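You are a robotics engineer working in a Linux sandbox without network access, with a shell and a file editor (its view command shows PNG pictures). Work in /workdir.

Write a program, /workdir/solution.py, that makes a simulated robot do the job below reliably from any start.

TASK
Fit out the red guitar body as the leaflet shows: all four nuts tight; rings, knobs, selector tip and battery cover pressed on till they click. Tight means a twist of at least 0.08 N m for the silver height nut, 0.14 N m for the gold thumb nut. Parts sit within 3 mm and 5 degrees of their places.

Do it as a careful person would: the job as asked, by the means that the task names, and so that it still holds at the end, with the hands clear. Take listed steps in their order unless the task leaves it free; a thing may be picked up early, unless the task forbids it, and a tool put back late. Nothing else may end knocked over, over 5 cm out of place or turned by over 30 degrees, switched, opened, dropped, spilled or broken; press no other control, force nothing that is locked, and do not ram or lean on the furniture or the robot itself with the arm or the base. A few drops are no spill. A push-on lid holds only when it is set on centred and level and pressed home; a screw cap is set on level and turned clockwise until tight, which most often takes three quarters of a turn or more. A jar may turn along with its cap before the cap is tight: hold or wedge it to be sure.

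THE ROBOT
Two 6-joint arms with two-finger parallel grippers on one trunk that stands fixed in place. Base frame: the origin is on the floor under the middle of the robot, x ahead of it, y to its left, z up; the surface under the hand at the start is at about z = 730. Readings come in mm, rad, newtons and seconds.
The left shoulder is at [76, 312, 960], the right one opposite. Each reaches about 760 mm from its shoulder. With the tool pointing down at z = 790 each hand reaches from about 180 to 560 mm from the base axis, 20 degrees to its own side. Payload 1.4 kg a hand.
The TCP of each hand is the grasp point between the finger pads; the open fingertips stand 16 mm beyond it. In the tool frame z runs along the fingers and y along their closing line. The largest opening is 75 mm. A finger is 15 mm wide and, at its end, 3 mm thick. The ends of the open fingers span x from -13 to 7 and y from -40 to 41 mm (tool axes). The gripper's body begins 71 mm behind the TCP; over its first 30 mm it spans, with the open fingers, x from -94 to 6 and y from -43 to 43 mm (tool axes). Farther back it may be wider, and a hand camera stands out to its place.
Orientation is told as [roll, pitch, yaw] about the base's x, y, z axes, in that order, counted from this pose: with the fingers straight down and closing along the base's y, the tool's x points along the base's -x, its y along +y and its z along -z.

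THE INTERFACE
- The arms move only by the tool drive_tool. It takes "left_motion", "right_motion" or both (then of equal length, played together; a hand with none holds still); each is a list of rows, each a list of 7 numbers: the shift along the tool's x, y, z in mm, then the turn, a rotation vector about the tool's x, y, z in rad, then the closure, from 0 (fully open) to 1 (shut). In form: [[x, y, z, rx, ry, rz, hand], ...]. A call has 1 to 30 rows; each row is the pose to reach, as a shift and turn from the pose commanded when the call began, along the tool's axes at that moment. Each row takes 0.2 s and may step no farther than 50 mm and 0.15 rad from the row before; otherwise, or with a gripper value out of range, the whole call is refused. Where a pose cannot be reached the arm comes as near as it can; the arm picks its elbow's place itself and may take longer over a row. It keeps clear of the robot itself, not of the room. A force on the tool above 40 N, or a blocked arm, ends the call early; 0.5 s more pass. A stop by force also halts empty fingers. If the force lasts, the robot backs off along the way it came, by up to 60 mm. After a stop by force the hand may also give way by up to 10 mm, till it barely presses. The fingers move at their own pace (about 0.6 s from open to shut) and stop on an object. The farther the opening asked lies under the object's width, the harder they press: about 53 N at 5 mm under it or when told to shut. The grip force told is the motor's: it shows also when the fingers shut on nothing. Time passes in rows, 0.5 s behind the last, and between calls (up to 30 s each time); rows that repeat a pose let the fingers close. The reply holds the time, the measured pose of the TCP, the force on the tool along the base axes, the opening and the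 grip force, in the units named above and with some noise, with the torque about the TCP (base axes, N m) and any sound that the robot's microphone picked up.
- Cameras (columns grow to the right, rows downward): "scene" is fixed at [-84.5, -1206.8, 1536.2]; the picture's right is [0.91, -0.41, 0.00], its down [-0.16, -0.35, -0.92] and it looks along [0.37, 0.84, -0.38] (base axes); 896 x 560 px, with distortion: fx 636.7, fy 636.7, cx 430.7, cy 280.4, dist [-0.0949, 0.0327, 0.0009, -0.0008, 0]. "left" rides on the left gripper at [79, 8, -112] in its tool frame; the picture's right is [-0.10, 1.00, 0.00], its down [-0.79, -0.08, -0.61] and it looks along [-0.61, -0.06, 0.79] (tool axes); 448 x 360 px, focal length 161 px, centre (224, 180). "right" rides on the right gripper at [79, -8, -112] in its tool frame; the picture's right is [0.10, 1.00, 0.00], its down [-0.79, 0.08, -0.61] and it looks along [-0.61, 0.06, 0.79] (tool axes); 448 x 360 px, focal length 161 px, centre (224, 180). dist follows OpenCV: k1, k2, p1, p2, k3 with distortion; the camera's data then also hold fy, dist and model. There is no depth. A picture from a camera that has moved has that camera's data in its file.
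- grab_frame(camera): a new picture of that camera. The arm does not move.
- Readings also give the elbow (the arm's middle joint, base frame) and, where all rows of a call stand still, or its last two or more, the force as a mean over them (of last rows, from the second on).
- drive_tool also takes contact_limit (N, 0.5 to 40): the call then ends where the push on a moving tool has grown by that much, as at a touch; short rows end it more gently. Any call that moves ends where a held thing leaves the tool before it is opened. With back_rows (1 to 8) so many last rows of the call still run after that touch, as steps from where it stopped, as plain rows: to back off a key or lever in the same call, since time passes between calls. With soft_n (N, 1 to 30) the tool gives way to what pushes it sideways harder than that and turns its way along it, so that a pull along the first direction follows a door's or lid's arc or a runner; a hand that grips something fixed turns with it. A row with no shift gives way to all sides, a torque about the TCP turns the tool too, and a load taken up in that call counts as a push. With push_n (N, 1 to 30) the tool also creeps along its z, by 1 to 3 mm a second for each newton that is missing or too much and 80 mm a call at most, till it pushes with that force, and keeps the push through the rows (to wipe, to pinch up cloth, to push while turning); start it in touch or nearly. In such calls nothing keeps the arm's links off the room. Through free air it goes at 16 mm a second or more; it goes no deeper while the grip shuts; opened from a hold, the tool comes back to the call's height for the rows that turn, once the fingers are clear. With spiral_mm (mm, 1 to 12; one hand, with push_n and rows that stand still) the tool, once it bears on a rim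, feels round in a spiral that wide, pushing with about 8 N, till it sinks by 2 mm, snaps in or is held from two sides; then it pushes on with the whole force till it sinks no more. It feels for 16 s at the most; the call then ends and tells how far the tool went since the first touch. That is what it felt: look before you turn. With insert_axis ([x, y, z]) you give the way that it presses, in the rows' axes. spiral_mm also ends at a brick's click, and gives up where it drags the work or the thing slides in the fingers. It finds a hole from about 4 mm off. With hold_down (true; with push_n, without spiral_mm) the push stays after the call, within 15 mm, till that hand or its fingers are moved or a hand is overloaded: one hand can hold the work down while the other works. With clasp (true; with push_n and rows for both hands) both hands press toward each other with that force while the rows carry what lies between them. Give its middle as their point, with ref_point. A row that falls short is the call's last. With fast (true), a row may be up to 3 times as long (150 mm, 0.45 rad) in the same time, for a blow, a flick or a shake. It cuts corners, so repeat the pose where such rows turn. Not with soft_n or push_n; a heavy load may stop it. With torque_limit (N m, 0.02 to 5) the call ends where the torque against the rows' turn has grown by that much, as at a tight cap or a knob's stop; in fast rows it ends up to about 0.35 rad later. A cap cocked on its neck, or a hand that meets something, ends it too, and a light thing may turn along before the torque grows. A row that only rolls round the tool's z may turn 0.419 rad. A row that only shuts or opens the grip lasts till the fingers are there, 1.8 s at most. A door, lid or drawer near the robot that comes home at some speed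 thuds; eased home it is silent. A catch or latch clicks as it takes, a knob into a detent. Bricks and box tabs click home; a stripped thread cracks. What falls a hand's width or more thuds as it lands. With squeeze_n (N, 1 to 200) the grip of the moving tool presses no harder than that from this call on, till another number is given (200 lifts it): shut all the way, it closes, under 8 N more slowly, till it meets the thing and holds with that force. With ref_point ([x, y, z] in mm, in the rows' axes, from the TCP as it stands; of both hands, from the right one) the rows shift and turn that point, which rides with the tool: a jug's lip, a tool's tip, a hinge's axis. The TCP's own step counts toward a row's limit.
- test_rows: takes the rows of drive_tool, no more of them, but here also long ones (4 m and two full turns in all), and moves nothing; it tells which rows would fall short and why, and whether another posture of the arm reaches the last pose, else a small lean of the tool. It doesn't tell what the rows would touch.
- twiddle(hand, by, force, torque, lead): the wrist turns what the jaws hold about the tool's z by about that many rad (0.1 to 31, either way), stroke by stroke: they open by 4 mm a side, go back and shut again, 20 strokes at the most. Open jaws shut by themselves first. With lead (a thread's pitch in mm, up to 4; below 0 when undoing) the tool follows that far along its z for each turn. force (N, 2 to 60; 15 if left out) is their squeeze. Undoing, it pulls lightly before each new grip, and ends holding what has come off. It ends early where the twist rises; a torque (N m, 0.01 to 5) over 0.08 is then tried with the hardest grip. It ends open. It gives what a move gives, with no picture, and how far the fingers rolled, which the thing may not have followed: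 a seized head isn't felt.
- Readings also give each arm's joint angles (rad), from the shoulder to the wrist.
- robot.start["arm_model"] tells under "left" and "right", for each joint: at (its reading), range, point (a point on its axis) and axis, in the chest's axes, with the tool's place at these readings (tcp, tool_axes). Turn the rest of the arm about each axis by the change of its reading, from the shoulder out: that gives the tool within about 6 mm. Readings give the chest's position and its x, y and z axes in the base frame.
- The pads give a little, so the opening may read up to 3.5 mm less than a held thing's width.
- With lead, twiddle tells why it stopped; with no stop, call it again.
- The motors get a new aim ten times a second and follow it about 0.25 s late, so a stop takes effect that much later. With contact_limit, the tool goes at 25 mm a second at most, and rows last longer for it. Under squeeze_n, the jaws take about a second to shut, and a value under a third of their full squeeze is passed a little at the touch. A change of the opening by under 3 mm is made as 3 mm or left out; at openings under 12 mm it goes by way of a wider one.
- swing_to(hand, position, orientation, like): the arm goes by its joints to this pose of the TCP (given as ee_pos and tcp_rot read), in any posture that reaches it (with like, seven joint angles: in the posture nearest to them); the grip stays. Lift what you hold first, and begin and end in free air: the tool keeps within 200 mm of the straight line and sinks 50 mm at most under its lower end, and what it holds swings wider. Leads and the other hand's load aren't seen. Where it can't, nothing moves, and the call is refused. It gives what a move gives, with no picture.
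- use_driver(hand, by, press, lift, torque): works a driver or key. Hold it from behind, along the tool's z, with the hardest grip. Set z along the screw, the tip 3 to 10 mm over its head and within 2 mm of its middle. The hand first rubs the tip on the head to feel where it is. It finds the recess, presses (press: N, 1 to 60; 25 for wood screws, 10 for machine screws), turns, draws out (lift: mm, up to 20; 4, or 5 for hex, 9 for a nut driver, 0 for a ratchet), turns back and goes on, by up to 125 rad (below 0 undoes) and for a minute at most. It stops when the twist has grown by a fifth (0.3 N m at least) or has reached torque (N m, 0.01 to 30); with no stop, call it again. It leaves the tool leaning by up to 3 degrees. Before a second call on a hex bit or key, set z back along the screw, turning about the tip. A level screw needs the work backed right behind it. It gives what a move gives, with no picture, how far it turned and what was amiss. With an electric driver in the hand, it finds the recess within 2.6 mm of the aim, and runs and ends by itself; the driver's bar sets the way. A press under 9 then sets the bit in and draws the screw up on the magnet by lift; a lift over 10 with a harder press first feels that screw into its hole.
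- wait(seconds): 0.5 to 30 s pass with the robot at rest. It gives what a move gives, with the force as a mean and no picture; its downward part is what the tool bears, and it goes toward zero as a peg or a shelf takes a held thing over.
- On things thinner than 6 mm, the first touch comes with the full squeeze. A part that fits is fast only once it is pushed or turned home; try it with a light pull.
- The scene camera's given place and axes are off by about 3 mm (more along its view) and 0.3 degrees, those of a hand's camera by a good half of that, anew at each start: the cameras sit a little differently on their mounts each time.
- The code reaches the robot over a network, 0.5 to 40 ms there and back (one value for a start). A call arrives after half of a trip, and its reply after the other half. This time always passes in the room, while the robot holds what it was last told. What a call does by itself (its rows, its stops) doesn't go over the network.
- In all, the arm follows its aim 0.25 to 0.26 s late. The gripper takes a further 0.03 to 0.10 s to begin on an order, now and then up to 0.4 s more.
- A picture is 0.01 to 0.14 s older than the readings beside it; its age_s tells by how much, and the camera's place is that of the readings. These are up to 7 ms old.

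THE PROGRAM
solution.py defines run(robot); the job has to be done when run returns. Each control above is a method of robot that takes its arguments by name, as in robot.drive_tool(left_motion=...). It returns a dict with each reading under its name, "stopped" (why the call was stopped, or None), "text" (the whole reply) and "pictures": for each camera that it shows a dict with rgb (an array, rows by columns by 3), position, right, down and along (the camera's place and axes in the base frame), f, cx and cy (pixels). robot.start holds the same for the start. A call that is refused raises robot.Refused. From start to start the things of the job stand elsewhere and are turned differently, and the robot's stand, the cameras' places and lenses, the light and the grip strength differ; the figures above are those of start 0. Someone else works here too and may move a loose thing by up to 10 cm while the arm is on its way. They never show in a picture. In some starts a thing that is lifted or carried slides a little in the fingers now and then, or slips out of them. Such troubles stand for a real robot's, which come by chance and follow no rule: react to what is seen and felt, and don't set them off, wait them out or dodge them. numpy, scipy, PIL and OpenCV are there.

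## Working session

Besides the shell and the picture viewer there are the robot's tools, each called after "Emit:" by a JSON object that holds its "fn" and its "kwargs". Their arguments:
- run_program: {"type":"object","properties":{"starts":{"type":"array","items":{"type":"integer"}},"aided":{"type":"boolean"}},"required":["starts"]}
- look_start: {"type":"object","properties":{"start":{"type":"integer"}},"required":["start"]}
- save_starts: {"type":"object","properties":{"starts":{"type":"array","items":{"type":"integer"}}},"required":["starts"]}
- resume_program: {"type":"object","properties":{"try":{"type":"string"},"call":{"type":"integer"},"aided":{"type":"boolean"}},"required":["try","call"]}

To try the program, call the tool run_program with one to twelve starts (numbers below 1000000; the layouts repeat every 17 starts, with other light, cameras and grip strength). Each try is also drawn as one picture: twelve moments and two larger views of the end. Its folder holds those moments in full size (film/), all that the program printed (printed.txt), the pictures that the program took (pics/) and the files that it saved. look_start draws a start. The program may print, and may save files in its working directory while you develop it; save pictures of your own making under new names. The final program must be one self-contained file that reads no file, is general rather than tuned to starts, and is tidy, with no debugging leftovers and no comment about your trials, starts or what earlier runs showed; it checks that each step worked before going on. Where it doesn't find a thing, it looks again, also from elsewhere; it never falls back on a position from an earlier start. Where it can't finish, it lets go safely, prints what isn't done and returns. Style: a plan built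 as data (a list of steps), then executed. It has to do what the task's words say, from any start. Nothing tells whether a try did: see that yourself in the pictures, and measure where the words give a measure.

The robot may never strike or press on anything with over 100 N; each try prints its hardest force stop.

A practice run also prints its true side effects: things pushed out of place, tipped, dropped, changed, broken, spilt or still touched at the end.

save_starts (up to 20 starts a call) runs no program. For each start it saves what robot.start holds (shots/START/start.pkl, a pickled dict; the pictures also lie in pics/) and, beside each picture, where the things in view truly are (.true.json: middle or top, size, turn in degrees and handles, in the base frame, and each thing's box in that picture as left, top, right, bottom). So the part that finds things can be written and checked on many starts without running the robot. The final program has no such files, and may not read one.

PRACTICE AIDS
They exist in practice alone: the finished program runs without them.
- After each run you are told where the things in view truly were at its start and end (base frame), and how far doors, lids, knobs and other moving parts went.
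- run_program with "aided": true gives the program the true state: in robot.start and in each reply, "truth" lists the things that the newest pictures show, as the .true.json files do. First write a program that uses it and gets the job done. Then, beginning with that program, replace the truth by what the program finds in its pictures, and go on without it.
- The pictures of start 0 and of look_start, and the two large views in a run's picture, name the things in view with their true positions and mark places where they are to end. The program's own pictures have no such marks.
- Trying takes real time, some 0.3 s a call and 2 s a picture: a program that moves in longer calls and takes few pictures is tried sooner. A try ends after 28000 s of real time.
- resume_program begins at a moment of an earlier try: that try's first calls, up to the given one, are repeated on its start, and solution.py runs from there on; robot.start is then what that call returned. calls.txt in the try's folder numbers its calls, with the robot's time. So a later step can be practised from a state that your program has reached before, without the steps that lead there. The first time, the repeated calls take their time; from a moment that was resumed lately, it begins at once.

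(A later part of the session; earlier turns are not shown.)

```bash
cd /workdir; ls; wc -l dev/*.py | cut -c1-80; cat b.sh r.sh build.py
```

```text
b.sh
bak
build.py
data
dev
dev_028
dev_030
dev_031
dev_031pre
dev_ctx6
exp
label.py
label2.py
label3.py
label4.py
lib.py
net.py
off.py
pack.py
pics
r.sh
rl.py
runs
shots
solution.py
start0
tmp
tools.py
truthlist.py
vl.py
   243 dev/10_geom.py
   162 dev/20_shapes.py
   204 dev/25_kinds.py
   148 dev/30_fit.py
   194 dev/40_arm.py
   281 dev/45_hand.py
    73 dev/50_body.py
   246 dev/55_plan.py
   214 dev/60_see.py
   591 dev/70_act.py
    81 dev/80_job.py
   832 dev/95_weights.py
    28 dev/base0.py
    73 dev/base1.py
    25 dev/kin0.py
  3395 total
#!/bin/bash
cd /workdir && python3 build.py exp/rec.py exp/full.py ${1:+exp/$1.py} && python3 -c "exec(open('solution.py').read())"
#!/bin/bash
cd /workdir; export OMP_NUM_THREADS=1 OPENBLAS_NUM_THREADS=1 PYTHONPATH=/workdir:/workdir/tmp:$PYTHONPATH; exec python3 "$@"
import glob,sys
def source(extra=()):
    return ''.join(open(f).read() for f in sorted(glob.glob('/workdir/dev/[0-9][0-9]_*.py'))+list(extra))
if __name__=='__main__':
    open('/workdir/solution.py','w').write(source(sys.argv[1:]))
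```

```bash
cd /workdir; cat dev/10_geom.py dev/20_shapes.py dev/25_kinds.py
```

```text
import base64
import contextlib
import functools
import io
import itertools
import zlib
from dataclasses import dataclass, field
from types import SimpleNamespace

import cv2
import numpy as np
from scipy.spatial import ConvexHull
from scipy.spatial.transform import Rotation

# ---------------------------------------------------------------- geometry

X, Y, Z = np.eye(3)
DOWN = np.diag([-1.0, 1.0, -1.0])  # tool axes with the fingers straight down
RANDOM = np.random.default_rng(0)


def unit(v):
    return v / (np.linalg.norm(v, axis=-1, keepdims=True) + 1e-12)


def cross(a, b):
    i, j = [1, 2, 0], [2, 0, 1]
    return a[..., i] * b[..., j] - a[..., j] * b[..., i]


def rot(vector):
    return cv2.Rodrigues(np.array(vector, float))[0]


def rotvec(R):
    return cv2.Rodrigues(np.ascontiguousarray(R, float))[0].ravel()


def frame(p=(0, 0, 0), R=np.eye(3)):
    T = np.eye(4)
    T[:3, :3], T[:3, 3] = R, p
    return T


def inv(T):
    return frame(-T[:3, :3].T @ T[:3, 3], T[:3, :3].T)


def apply(T, points):
    return np.asarray(points, float) @ T[:3, :3].T + T[:3, 3]


def nudge(T, twist):
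    """T shifted by twist[:3] and turned about its own origin by twist[3:], in world axes."""
    return frame(T[:3, 3] + twist[:3], rot(twist[3:]) @ T[:3, :3])


def twist_to(T, goal):
    return np.r_[goal[:3, 3] - T[:3, 3], rotvec(goal[:3, :3] @ T[:3, :3].T)]


def apart(a, b, lever=50.0):
    """How far two poses differ, with turns counted at this lever."""
    return np.linalg.norm(twist_to(a, b) * np.repeat([1, lever], 3))


def levelled(T, height):
    """T without its tilt, at this height."""
    return frame([*T[:2, 3], height], rot(np.arctan2(T[1, 0], T[0, 0]) * Z))


def carry(origin, other):
    """The matrix that turns a twist about one origin into the same motion about another."""
    M = np.eye(6)
    M[:3, 3:] = cross(np.eye(3), other - origin).T
    return M


def raised(T, height):
    return frame(T[:3, 3] + height * Z, T[:3, :3])


def about(centre, turn):
    """A turn about the upright line through a point."""
    return frame(centre, rot(turn * Z)) @ frame(-centre)


def angle(a, b):
    return float(np.arccos(np.clip(unit(a) @ unit(b), -1, 1)))


def turn_onto(a, b):
    """The least rotation that takes direction a to direction b."""
    axis = cross(a, b)
    if np.linalg.norm(axis) < 1e-9:
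        axis = cross(a, X if abs(a[0]) < 0.9 else Y)
    return rot(unit(axis) * angle(a, b))


def spread(shift, turn):
    """A diagonal pose covariance from standard deviations in mm and rad."""
    return np.diag(np.r_[np.broadcast_to(shift, 3), np.broadcast_to(turn, 3)] ** 2.0)


def in_axes(R, cov):
    """A pose covariance that is given in a frame's own axes, in the world's."""
    M = np.kron(np.eye(2), R)
    return M @ cov @ M.T


def circle(r, x=0.0, y=0.0, n=24):
    t = np.arange(n) * 2 * np.pi / n
    return np.c_[x + r * np.cos(t), y + r * np.sin(t)]


def rectangle(length, width, x=0.0, y=0.0, corner=0.0):
    signs = np.array([[1, 1], [-1, 1], [-1, -1], [1, -1]])
    centres = signs * [length / 2 - corner, width / 2 - corner] + [x, y]
    if not corner:
        return centres
    t = np.arange(4)[:, None] * np.pi / 2 + np.linspace(0, np.pi / 2, 4)
    return (centres[:, None] + corner * np.stack([np.cos(t), np.sin(t)], -1)).reshape(-1, 2)


def at_height(outline, z):
    return np.c_[outline, np.full(len(outline), float(z))]


class Solid:
    """A convex body: its corners and its bounding planes."""

    def __init__(self, points):
        self.hull = ConvexHull(points)
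        self.corners = np.asarray(points, float)[self.hull.vertices]
        self.planes = np.unique(self.hull.equations.round(5), axis=0)
        self.middle = self.corners.mean(0)
        self.radius = np.linalg.norm(self.corners - self.middle, axis=1).max()

    def blocks(self, points, eye):
        """Which lines of sight from the eye to these points pass through the body."""
        a = points @ self.planes[:, :3].T + self.planes[:, 3]
        b = (self.planes[:, :3] @ eye + self.planes[:, 3]) - a
        t = -a / np.where(np.abs(b) < 1e-9, 1e-9, b)
        enter = np.where(b < 0, t, 0).max(1)
        leave = np.where(b >= 0, t, 1).min(1)
        return (leave - enter) * np.linalg.norm(eye - points, axis=1) > 0.5

    def gap(self, points):
        """A lower bound of each point's distance from the body; negative inside."""
        return (points @ self.planes[:, :3].T + self.planes[:, 3]).max(-1)


class Shape:
    """Convex solids, and samples along the edges that a picture of them may show.

    A sample is a row: point, direction, the normals of the two faces, whether it shows
    only as an outline, weight, and whether it is a pocket's rim (dark inside).
    """

    def __init__(self, step=2.5):
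        self.step, self.solids, self.edges = step, [], np.zeros((0, 15))

    def line(self, a, b, n1, n2, smooth=False, weight=1.0, rim=False):
        length = np.linalg.norm(b - a)
        n = max(1, round(length / self.step))
        points = a + (b - a) * ((np.arange(n) + 0.5) / n)[:, None]
        rest = np.r_[unit(b - a), n1, n2, smooth, weight * length / n / self.step, rim]
        self.edges = np.vstack([self.edges, np.c_[points, np.tile(rest, (n, 1))]])
        return self

    def solid(self, *layers, weight=1.0):
        """Add the convex hull of (outline, height) layers."""
        body = Solid(np.vstack([at_height(*layer) for layer in layers]))
        self.solids.append(body)
        hull = body.hull
        for i, j in np.ndindex(hull.neighbors.shape):
            k = hull.neighbors[i, j]
            n1, n2 = hull.equations[i, :3], hull.equations[k, :3]
            if weight and k > i and n1 @ n2 < 0.9999:
                a, b = hull.points[np.delete(hull.simplices[i], j)]
                self.line(a, b, n1, n2, n1 @ n2 > 0.6, weight)
        return self

    def prism(self, outline, low, high, weight=1.0):
        return self.solid((outline, low), (outline, high), weight=weight)

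    def lathe(self, *profile, x=0.0, y=0.0, weight=1.0):
        """Add a turned body from (radius, height) pairs."""
        n = 24 if max(r for r, _ in profile) > 4 else 12
        return self.solid(*[(circle(r, x, y, n), z) for r, z in profile], weight=weight)

    def mark(self, outline, z, side=1, weight=1.0, rim=False):
        """Add a closed line on a face that looks up (side 1) or down (side -1)."""
        points = at_height(outline, z)
        for a, b in zip(points, np.roll(points, -1, 0)):
            self.line(a, b, side * Z, side * Z, False, weight, rim)
        return self

    def rounded(self, inset):
        """Draw the edges in a little, as they show on a body whose edges are rounded."""
        n1, n2 = self.edges[:, 6:9], self.edges[:, 9:12]
        alike = (n1 * n2).sum(1, keepdims=True)
        self.edges[:, :3] -= inset * (n1 + n2) / (1 + alike) * (alike < 0.9999)
        return self

    def corners(self):
        return np.vstack([body.corners for body in self.solids])

    def skin(self, n):
        """About n even samples of the surface: points, and normals as long as the area that each stands for."""
        faces = np.vstack([body.hull.points[body.hull.simplices] for body in self.solids])
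        normals = np.vstack([body.hull.equations[:, :3] for body in self.solids])
        area = np.cumsum(np.linalg.norm(cross(faces[:, 1] - faces[:, 0], faces[:, 2] - faces[:, 0]), axis=1)) / 2
        k = np.arange(n)[:, None] + 0.5
        i = np.searchsorted(area, k[:, 0] / n * area[-1])
        u, v = np.sqrt(k * 0.7549 % 1), k * 0.5698 % 1
        points = (1 - u) * faces[i, 0] + u * (1 - v) * faces[i, 1] + u * v * faces[i, 2]
        outside = self.gap(points + 0.3 * normals[i]) > 0
        return points[outside], normals[i][outside] * area[-1] / n

    def blocks(self, points, eye):
        hidden = np.zeros(len(points), bool)
        for body in self.solids:
            near = np.linalg.norm(cross(unit(points - eye), body.middle - eye), axis=1) < body.radius
            hidden[near] |= body.blocks(points[near], eye)
        return hidden

    def gap(self, points):
        return np.min([body.gap(points) for body in self.solids], 0)

    def seen_from(self, eye):
        """The edge samples that an eye at this place in the shape's own frame can see."""
        e = self.edges
        sight = unit(eye - e[:, :3])
        f1, f2 = (sight * e[:, 6:9]).sum(1), (sight * e[:, 9:12]).sum(1)
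        e = e[np.where(e[:, 12] > 0, f1 * f2 < 0, np.maximum(f1, f2) > 0.12)]
        return e[~self.blocks(e[:, :3] + 0.5 * (e[:, 6:9] + e[:, 9:12]), eye)]

    def outline_only(self):
        shape = Shape()
        shape.edges = self.edges
        return shape


# ---------------------------------------------------------------- the things of the job (mm)

TABLE_Z, BOARD_Z, BODY_Z = 730.0, 742.0, 778.0
SHAFT_X = 27.6


def pickup_shape():
    side = rectangle(37.3, 69.1, corner=2)
    shape = Shape().solid((side, -11), (side, 11.6), (rectangle(35.3, 67.1, corner=1), 12.6))
    shape.prism(rectangle(34, 66), -13, -11, weight=0).mark(rectangle(36.3, 68.1), 12.7, weight=0.5)
    for x in (-9, 9):
        for y in (np.arange(6) - 2.5) * 10.2:
            shape.mark(circle(2.5, x, y, 6), 13.6, weight=0.6)
    return shape


def bar_shape(width, length, half, y, bore):
    shape = Shape().prism(rectangle(width, length), -half, half)
    return shape.mark(circle(bore, 0, y, 10), half).mark(circle(bore, 0, -y, 10), half).rounded(0.15)


def plate_shape():
    shape = Shape().prism(rectangle(92, 30, corner=9), -2, 1.3)
    for x in (-SHAFT_X, SHAFT_X):
        shape.lathe((8.5, -16.5), (10, -15), (10, -2), x=x, weight=0.5).lathe((5.3, 1.3), (5.3, 3), x=x, weight=0)
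        shape.lathe((2.7, 1.3), (2.7, 13.6), (1, 16.5), x=x, weight=1.5)
    return shape.rounded(-0.1)


def selector_shape():
    shape = Shape(2).lathe((8.6, -21), (8.6, -5), weight=0.6).lathe((16, -5), (16, -3.7))
    return shape.lathe((7.5, -3.7), (7.5, 4.5)).lathe((1.8, 4.5), (1.8, 18.5), (0.7, 20.5), weight=1.5)


def battery_shape():
    shape = Shape().prism(rectangle(44.8, 25.4, -1.5), -8.5, 8.5)
    shape.prism(rectangle(3, 18, 22.4), -3, 3, weight=0).rounded(0.35)
    band = np.c_[np.full(4, 7.5), rectangle(25.4, 17)]  # where the white end begins
    for a, b in zip(band, np.roll(band, -1, 0)):
        shape.line(a, b, *[unit((a + b) * [0, 1, 1])] * 2, weight=2)
    return shape


def ring_shape():
    outer, inner = rectangle(52, 92), rectangle(39.6, 72.1)
    shape = Shape()
    shape.edges = Shape().prism(outer, -4, 4).mark(inner, 4).mark(inner, -4).rounded(0.25).edges
    for i in range(4):
        shape.prism(np.array([outer[i - 1], outer[i], inner[i], inner[i - 1]]), -4, 4, weight=0)
    return shape


def nut_shape(r, half, bore):
    shape = Shape(2).lathe((r, -half), (r, half))
    return shape.mark(circle(bore, n=10), half).mark(circle(bore, n=10), -half, -1).rounded(0.15)


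def knob_shape():
    shape = Shape(2).lathe((10.6, -7.9), (10, 5.3), (8.6, 8.4)).lathe((10, -8.5), (10, -7.9), weight=0)
    return shape.mark(circle(8.5), 8.5, weight=1.5).mark(circle(3.2, n=10), -8.5, -1, weight=0.3)


def tip_shape():
    dome = [(5.9 * np.cos(t), 5 + 4.6 * np.sin(t)) for t in (0, 0.45, 0.9, 1.35)]
    return Shape(1.5).lathe((6, -9.5), *dome).mark(circle(2.1, n=10), -9.5, -1)


def cover_shape():
    shape = Shape().prism(rectangle(66, 58, corner=2.7), -4, -0.9)
    return shape.prism(rectangle(33, 11.2), -0.9, 9, weight=0.4).prism(rectangle(56, 48), -9, -4, weight=0).rounded(0.3)


def finger_shape(side):
    """One finger about the TCP, with its inner face at y = 0, and the outline that the camera sees."""
    def section(front, back, outer, outer_back):
        return np.array([[front, 0], [front, outer], [back, outer_back], [back, 0]]) * [1, side]
    waist = (section(7, -22, 5.2, 3), -7)
    shape = Shape(2).solid((section(7, -5, 2, 2), 15.5), waist, weight=0)
    shape.solid(waist, (section(8, -80, 26, 12), -64), weight=0)
    facing = unit(np.array([0.6, 0, -0.8]))
    for nodes in ([[8.1, 0.7, 13.7], [6.8, 4.2, 3.5], [6.8, 5.2, -7.5], [7.7, 20.4, -47.5]],
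                  [[-3.7, -0.4, 13.7], [-17, -0.4, -1.5], [-49.5, 1.9, -37.5]]):
        nodes = np.array(nodes) * [1, side, 1]
        for a, b in zip(nodes, nodes[1:]):
            shape.line(a, b, facing, facing)
    return shape


FINGERS = {side: finger_shape(side) for side in (-1, 1)}
PALM = Shape().prism(rectangle(104, 96, -42), -101, -60, weight=0).lathe((34, -240), (34, -101), x=-44, weight=0)


def hand_pieces(width):
    return [(FINGERS[side], frame([0, side * width / 2, 0])) for side in (-1, 1)] + [(PALM, np.eye(4))]


# The guitar body's frame lies in its top face, with x toward the neck.
OUTLINE = np.array([
    (-170, 0), (-167, 35), (-160, 66), (-144, 97), (-119, 118), (-91, 126), (-56, 124), (-35, 114), (-10, 97),
    (10, 90), (30, 88), (50, 93), (81, 104), (116, 108), (147, 102), (167, 90), (172, 77), (162, 60), (131, 50),
    (111, 35), (106, 19), (106, -22), (94, -48), (107, -73), (107, -94), (93, -106), (71, -109), (40, -100),
    (15, -90), (-5, -87), (-30, -92), (-56, -106), (-81, -123), (-111, -126), (-137, -117), (-154, -97),
    (-165, -63), (-169, -30)], float)
BOARD, TABLE = rectangle(850, 330, 3.2, -20.1), rectangle(1400, 470, 0, 15)
LEAFLET_X, LEAFLET_Y, LEAFLET_SLOPE = 240, 198, 3.0  # the room that the leaflet takes as it leans behind the board
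TAIL_X, TAIL_Y, TAIL_TOP = -126.5, 41.0, 25.0
BRIDGE_X, BRIDGE_Y, BRIDGE_TOP = -79.3, 37.0, 21.0
PICKUP_X = (-28.5, 47.6)
PLATE_AT, BATTERY_AT, SELECTOR_AT = (-94.0, -83.1), (-88.5, 88.0), (65.7, -78.2)


def pocket_shapes():
    """Each pocket's rim, and the hollow under it."""
    def pocket(rim, depth, *hollows):
        hollow = Shape()
        for outline in hollows or [rim]:
            hollow.prism(outline, -depth, 1, weight=0)
        return Shape(3).mark(rim, 0, rim=True), hollow
    corner = np.array([[49.5, 27.4], [21.2, 27.4], [21.2, 48]]) / 2
    half = np.vstack([corner, corner[::-1] * [-1, 1]])
    return {"silver pickup": pocket(rectangle(38.9, 70.9, PICKUP_X[0]), 14),
            "black pickup": pocket(rectangle(38.9, 70.9, PICKUP_X[1]), 14),
            "plate": pocket(rectangle(79.2, 21.7, *PLATE_AT), 17),
            "battery": pocket(np.vstack([half, -half]) + BATTERY_AT, 22.5,
                              rectangle(49.5, 27.4, *BATTERY_AT), rectangle(21.2, 48, *BATTERY_AT)),
            "selector": pocket(circle(9.5, *SELECTOR_AT, 16), 18)}


class Body(Shape):
    """The guitar body, which hides what lies behind it or in it, except through its pockets."""

    def __init__(self):
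        super().__init__()
        x, y = OUTLINE.T
        for part in (x <= -30, (x >= -35) & (x <= 50), (x >= 30) & (y > 0), (x >= 40) & (x <= 107) & (y < 95)):
            self.prism(OUTLINE[part], BOARD_Z - BODY_Z, -0.5, weight=0)

    def blocks(self, points, eye):
        hidden = super().blocks(points, eye)
        under = points[hidden]
        crossing = under + (eye - under) * (-under[:, 2:] / (eye[2] - under[:, 2:]))
        hidden[hidden] = np.min([hollow.gap(crossing) for hollow in HOLLOWS], 0) > 0
        return hidden


def posts_shape():
    shape = Shape(2)
    for x, y, top in ((TAIL_X, TAIL_Y, TAIL_TOP), (BRIDGE_X, BRIDGE_Y, BRIDGE_TOP)):
        for side in (-1, 1):
            shape.lathe((2.2, 0), (2.2, top - 1.5), (1, top), x=x, y=side * y)
    return shape


POCKETS = {name: rim for name, (rim, _) in pocket_shapes().items()}
HOLLOWS = [hollow for _, hollow in pocket_shapes().values()]
BODY, POSTS = Body(), posts_shape()
BODY_PLAY = spread([1.5, 1.5, 0.05], [1e-4, 1e-4, 0.008])  # how far the body shifts between its pegs
BOARD_MARKS = [(Shape(10).mark(BOARD, BOARD_Z - BODY_Z, weight=0.7), np.eye(4))]
LEAFLET = Shape().solid((rectangle(2 * LEAFLET_X, 100, 0, LEAFLET_Y + 50), TABLE_Z - BODY_Z),
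                        (rectangle(2 * LEAFLET_X, 10, 0, LEAFLET_Y + 95), 280), weight=0)
FIXTURES = [(BODY, np.eye(4)), (LEAFLET, np.eye(4))]


# ---------------------------------------------------------------- the parts and the ways to hold them

FULL_OPENING = 75.0
ROUND = 24  # so many turns about its axis stand for all those of a round part
PAD = np.array([[7, 16], [-7, 16], [-22, -10], [7, -10]], float)  # a finger's inner face (x, z)
OVER = frame(R=rot(np.pi * Y))  # turns a part upside down
LEANS = 48  # steps of the fingers' direction about the closing line
SIGHTS = unit(np.array([rot(2.4 * i * Z) @ [np.sqrt(1 - z * z), 0, z] for i, z in enumerate(np.linspace(-1, 1, 200))]))


def hand_points():
    """Points on the hand, how each moves with the opening and with the camera's side, and which are the fingertips'."""
    finger = [(x, y, 16, 1) for x in (-7.5, -2.5, 2.5, 7) for y in (0, 2.5)]
    finger += [(x, y, z, 1) for back, outer, z in ((-10.5, 3.4, 11), (-13.5, 4, 6), (-17, 4.6, 0), (-22, 5.2, -7))
               for x in (back, 7) for y in (0, outer)]
    finger += [(x, y, z, 0) for back, outer, z in ((-36, 10, -21), (-50, 15, -35), (-92, 20, -50), (-92, 25, -64))
               for x, y in ((back, 0), (back, outer / 2), (back / 2, outer * 0.7), (8, 0), (8, outer))]
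    points = [(x, side * y, z, side / 2, 0, tip) for x, y, z, tip in finger for side in (-1, 1)]
    body = [(x, -66) for x in (-94, -70, -45, -20, 8)] + [(-94, -101), (8, -101)]
    points += [(x, y, z, 0, 0, 0) for x, z in body for y in np.linspace(-44, 44, 6)]
    camera = ((58, -108), (72, -98), (88, -104), (100, -120))
    points += [(x, y, z, 0, 1, 0) for x, z in camera for y in (-15, 0, 15)]
    points += [(-44 + x, y, z, 0, 0, 0) for z in (-150, -230) for x, y in circle(36, n=6)]
    points = np.array(points, float)
    return points[:, :3], points[:, 3:4] * Y, points[:, 4:5] * Y, points[:, 5].astype(int)


HAND, HAND_OPENS, HAND_CAMERA, HAND_TIP = hand_points()


def hand_at(width, camera_y=0.0):
    return HAND + HAND_CAMERA * camera_y + HAND_OPENS * np.asarray(width, float)[..., None, None]


@dataclass(eq=False)
class Pinch:
    """Two opposite sides of a part: the middle between them, the closing line, the width,
    and half of the line along which the pads should touch."""
    centre: tuple
    axis: np.ndarray
    width: float
    line: np.ndarray
    cost: float = 0.0
    final: bool = True  # whether the part can be fitted in this hold


@dataclass(eq=False)
class Kind:
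    name: str
    shape: Shape
    pinches: list
    turns: int = 2  # how many turns about its z leave it the same
    two_sided: bool = False  # the same upside down
    topple: float = 0.0  # the slant (rad) from which it is sure to fall upright
    lies: tuple = (Z,)  # which of its axes may point up where it is found
    rests: tuple = (Z,)  # and which when it is set down
    count: int = 1
    gold: float = None  # the height over which it is gold, if its colour tells how it lies
    plain: bool = False  # it has a top that no picture shows

    def __post_init__(self):
        self.corners = self.shape.corners()
        self.skin, self.facing = self.shape.skin(300)
        self.area = np.maximum(self.facing @ unit(np.ones(3)), 0).sum()
        self.round = self.turns == ROUND
        self.radius = np.linalg.norm(self.corners[:, :2], axis=1).max()
        self.girth = self.corners[:, :2].max(0).min()
        self.bottom, self.top = self.corners[:, 2].min(), self.corners[:, 2].max()
        alike = [rot(2 * np.pi * i / self.turns * Z) for i in range(self.turns)]
        self.alike = np.array([frame(R=R) for R in alike + [R @ OVER[:3, :3] for R in alike if self.two_sided]])
        spins = np.linspace(0, 2 * np.pi / ROUND, 4, endpoint=False) if self.round else [0]
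        self.placings = np.vstack([frame(R=rot(spin * Z)) @ self.alike for spin in spins])

    def edge_sights(self):
        """For each way to look at the part, which of its edge samples it does not hide itself."""
        e = self.shape.edges
        return np.array([~self.shape.blocks(e[:, :3] + 0.7 * (e[:, 6:9] + e[:, 9:12]), 170 * way) for way in SIGHTS])

    def edge_length(self):
        return np.mean([self.shape.seen_from(170 * way)[:, 13].sum() for way in SIGHTS[::10]])

    def nearest(self, pose, other):
        """Of the poses that leave the part lying as it does, the one nearest to the other."""
        best = min(pose @ self.alike, key=lambda T: apart(T, other))
        return frame(pose[:3, 3], turn_onto(other[:3, 2], best[:3, 2]) @ other[:3, :3]) if self.round else best

    def pad_spots(self, pinch, R):
        """Where on the pads a pinch may lie, the best place for each height, with the length that they touch."""
        spots = np.array([[x, 0, z] for x in np.arange(-8, 14.0) for z in np.arange(0, 25.0)])
        across = cross(pinch.axis, unit(pinch.line))
        touch = np.linspace(-1, 1, 15)[:, None] * pinch.line + np.array([-2, 0, 2])[:, None, None] * across
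        edges = np.roll(PAD, -1, 0) - PAD
        inward = unit(np.c_[-edges[:, 1], edges[:, 0]])
        on_pad = (touch @ R + spots[:, None, None])[..., ::2] @ inward.T - (PAD * inward).sum(1)
        lengths = np.clip(on_pad.min(-1) + 0.5, 0, 1).mean(-1) * 2 * np.linalg.norm(pinch.line)
        held = np.minimum(0.7 * lengths.min(1) + 0.3 * lengths.mean(1), 12) - 0.03 * np.abs(spots[:, 0] - 1)
        best = set()
        for up in self.lies:
            either_way = self.two_sided or self.round and not up[2]
            if abs(up @ pinch.axis) < 0.5 and abs(up @ R[:, 2]) > 0.3 and (either_way or up @ R[:, 2] < 0):
                levels = (spots @ (up @ R) / max(1, self.top / 5)).round()
                best |= {np.where(levels == level, held, 0).argmax() for level in np.unique(levels[held > 2.5])}
        return [(spots[i], held[i]) for i in sorted(best)]

    def grasps(self):
        """The tool's poses in the part's frame, and for each its pinch, its lean and its cost."""
        poses, rows = [], []
        for (i, pinch), lean in itertools.product(enumerate(self.pinches), range(LEANS)):
            along = rot(2 * np.pi * lean / LEANS * pinch.axis) @ (-Z if abs(pinch.axis[2]) < 0.5 else X)
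            R = np.c_[cross(pinch.axis, along), pinch.axis, along]
            for spot, held in self.pad_spots(pinch, R):
                T = frame(pinch.centre - R @ spot, R)
                if self.shape.gap(apply(T, hand_at(pinch.width + 2) + np.arange(-3, 3)[:, None, None] * Z)).min() > 0:
                    poses.append(T)
                    rows.append((i, lean, pinch.cost + 8 / held, pinch.width, pinch.final))
        pinch, lean, cost, width, final = np.array(rows).T
        return SimpleNamespace(poses=np.array(poses), pinch=pinch.astype(int), lean=lean.astype(int),
                               cost=cost, width=width, final=final > 0)

    def toppled(self):
        """For each slant, and each grasp of the part held so aslant, the like grasp of the upright part."""
        g, steps, found = self.grasps, round(self.topple * LEANS / (2 * np.pi)), {}
        for step, j in itertools.product(range(-steps, steps + 1), range(len(g.cost))):
            R = rot(2 * np.pi * step / LEANS * g.poses[j, :3, 1])
            place = resting(self, R, self.bottom * Z) @ g.poses[j, :, 3]
            like = (g.pinch == g.pinch[j]) & (g.lean == (g.lean[j] + step) % LEANS)
            far = np.where(like, np.abs(g.poses[:, 2, 3] - place[2]), np.inf)
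            found.setdefault(step, []).append(far.argmin() if like.any() else j)
        return found


def resting(kind, R, spot):
    """The pose in which a part that is turned so stands on a spot."""
    return frame(spot - (kind.corners @ R.T)[:, 2].min() * Z, R)


def wall_pinches(centre, axis, width, reach):
    along = cross(Z, axis)
    return [Pinch(centre * axis + s * along, side * axis, width, 4 * Z, 1, final=False)
            for s in (-reach, 0, reach) for side in (-1, 1)]


SIDES = (Z, X, -X)
PICKUP_PINCHES = [Pinch((0, 0, 3), X, 38, 10 * Z), Pinch((0, 0, 0), Y, 70, 12 * Z, 3),
                  Pinch((0, 0, 0), Z, 26, 12 * X, 1, final=False)]
TAILPIECE = Kind("tailpiece", bar_shape(18, 102, 6.5, 41, 3.8),
                 [Pinch((0, y, 0), X, 18, 6.5 * Z, abs(y) / 15, final=abs(y) < 30) for y in (0, -22, 22, -44, 44)]
                 + [Pinch((0, 0, 0), Z, 13, 9 * X, 1, final=False)], lies=SIDES + (-Z,), rests=SIDES)
HEIGHT_NUT = Kind("height nut", nut_shape(9.9, 4, 2.7),
                  [Pinch((0, 0, 0), Y, 20, 4 * Z), Pinch((0, 0, 0), Z, 8, 8 * X, 1, final=False)],
                  ROUND, True, 0.55, lies=(Z, X), rests=(Z, X), count=2)
BRIDGE = Kind("bridge", bar_shape(14, 92, 5, 37, 3.3),
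              [Pinch((0, y, 0), X, 14, 5 * Z, abs(y) / 15, final=abs(y) < 30) for y in (0, -20, 20, -40, 40)]
              + [Pinch((0, 0, 0), Z, 10, 7 * X, 1, final=False)], lies=SIDES + (-Z,), rests=SIDES)
THUMB_NUT = Kind("thumb nut", nut_shape(10.4, 6, 3.3),
                 [Pinch((0, 0, 0), Y, 21, 6 * Z), Pinch((0, 0, 0), Z, 12, 8 * X, 1, final=False)],
                 ROUND, topple=0.55, lies=(Z, X, -Z), rests=(Z, X), count=2, gold=-np.inf, plain=True)
SILVER_PICKUP, BLACK_PICKUP = (Kind(colour + " pickup", pickup_shape(), PICKUP_PINCHES, topple=0.4,
                                    lies=SIDES + (-Z,), rests=SIDES) for colour in ("silver", "black"))
RING = Kind("ring", ring_shape(),
            [Pinch((0, 0, 0), X, 52, 4 * Z), *wall_pinches(41, Y, 10, 9), *wall_pinches(22.9, X, 6.2, 24)], count=2)
BATTERY = Kind("battery", battery_shape(),
               [Pinch((0, 0, 0), Y, 26, 8.5 * Z), Pinch((0, 0, 0), X, 48, 8.5 * Z, 1),
                Pinch((0, 0, 0), Z, 17, 12 * Y, 1, final=False)], topple=0.4, lies=(Z, Y, -Y, -Z), rests=(Z, Y, -Y))
SELECTOR = Kind("selector", selector_shape(),
                [Pinch((0, 0, 0.4), Y, 15, 4.1 * Z), Pinch((0, 0, 12), Y, 3.6, 7 * Z, 2.5),
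                 Pinch((0, 0, -4.4), Y, 32, 4 * Z, 3, final=False)], ROUND, lies=(Z, np.array([0.897, 0, 0.442])))
PLATE = Kind("control plate", plate_shape(),
             [Pinch((x, 0, -0.3), Y, 30, 8 * X, abs(x) / 15, final=not x) for x in (0, -SHAFT_X, SHAFT_X)]
             + [Pinch((SHAFT_X, 0, 9), rot(turn * Z) @ X, 5.4, 5 * Z, 2, final=False) for turn in np.arange(8) * np.pi / 4],
             lies=(Z, Y, -Y), topple=0.3)
COVER = Kind("battery cover", cover_shape(),
             [Pinch((0, 0, 4), Y, 11.2, 5 * Z), Pinch((0, 0, 4), X, 33, 5 * Z, 0.5)], topple=0.4)
TIP = Kind("selector tip", tip_shape(), [Pinch((0, 0, -1.5), Y, 12, 7.5 * Z)], ROUND, topple=0.27,
           lies=(Z, X), rests=(Z, X))
KNOB = Kind("knob", knob_shape(), [Pinch((0, 0, -1), Y, 21, 7 * Z), Pinch((0, 0, 0), Z, 17, 8 * X, 1, final=False)],
            ROUND, topple=0.4, lies=(Z, X, -Z), rests=(Z, X), count=2, gold=8.3)
KINDS = [TAILPIECE, HEIGHT_NUT, BRIDGE, THUMB_NUT, SILVER_PICKUP, BLACK_PICKUP, RING, BATTERY, SELECTOR, PLATE,
         COVER, TIP, KNOB]


@dataclass(eq=False)
class Part:
    kind: Kind
    pose: np.ndarray
    seen_at: float = np.inf  # from how far its pose was found
    fitted: bool = False
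    seat: np.ndarray = None  # where a fitted part would be without any play
    turned: float = 0.0  # how far a nut has been turned on its post
    twists: list = field(default_factory=list)  # what was read while it turned freely

    @property
    def place(self):
        return self.pose[:3, 3]

    @property
    def upright(self):
        return (abs(self.pose[2, 2]) if self.kind.two_sided else self.pose[2, 2]) > 0.9995
```

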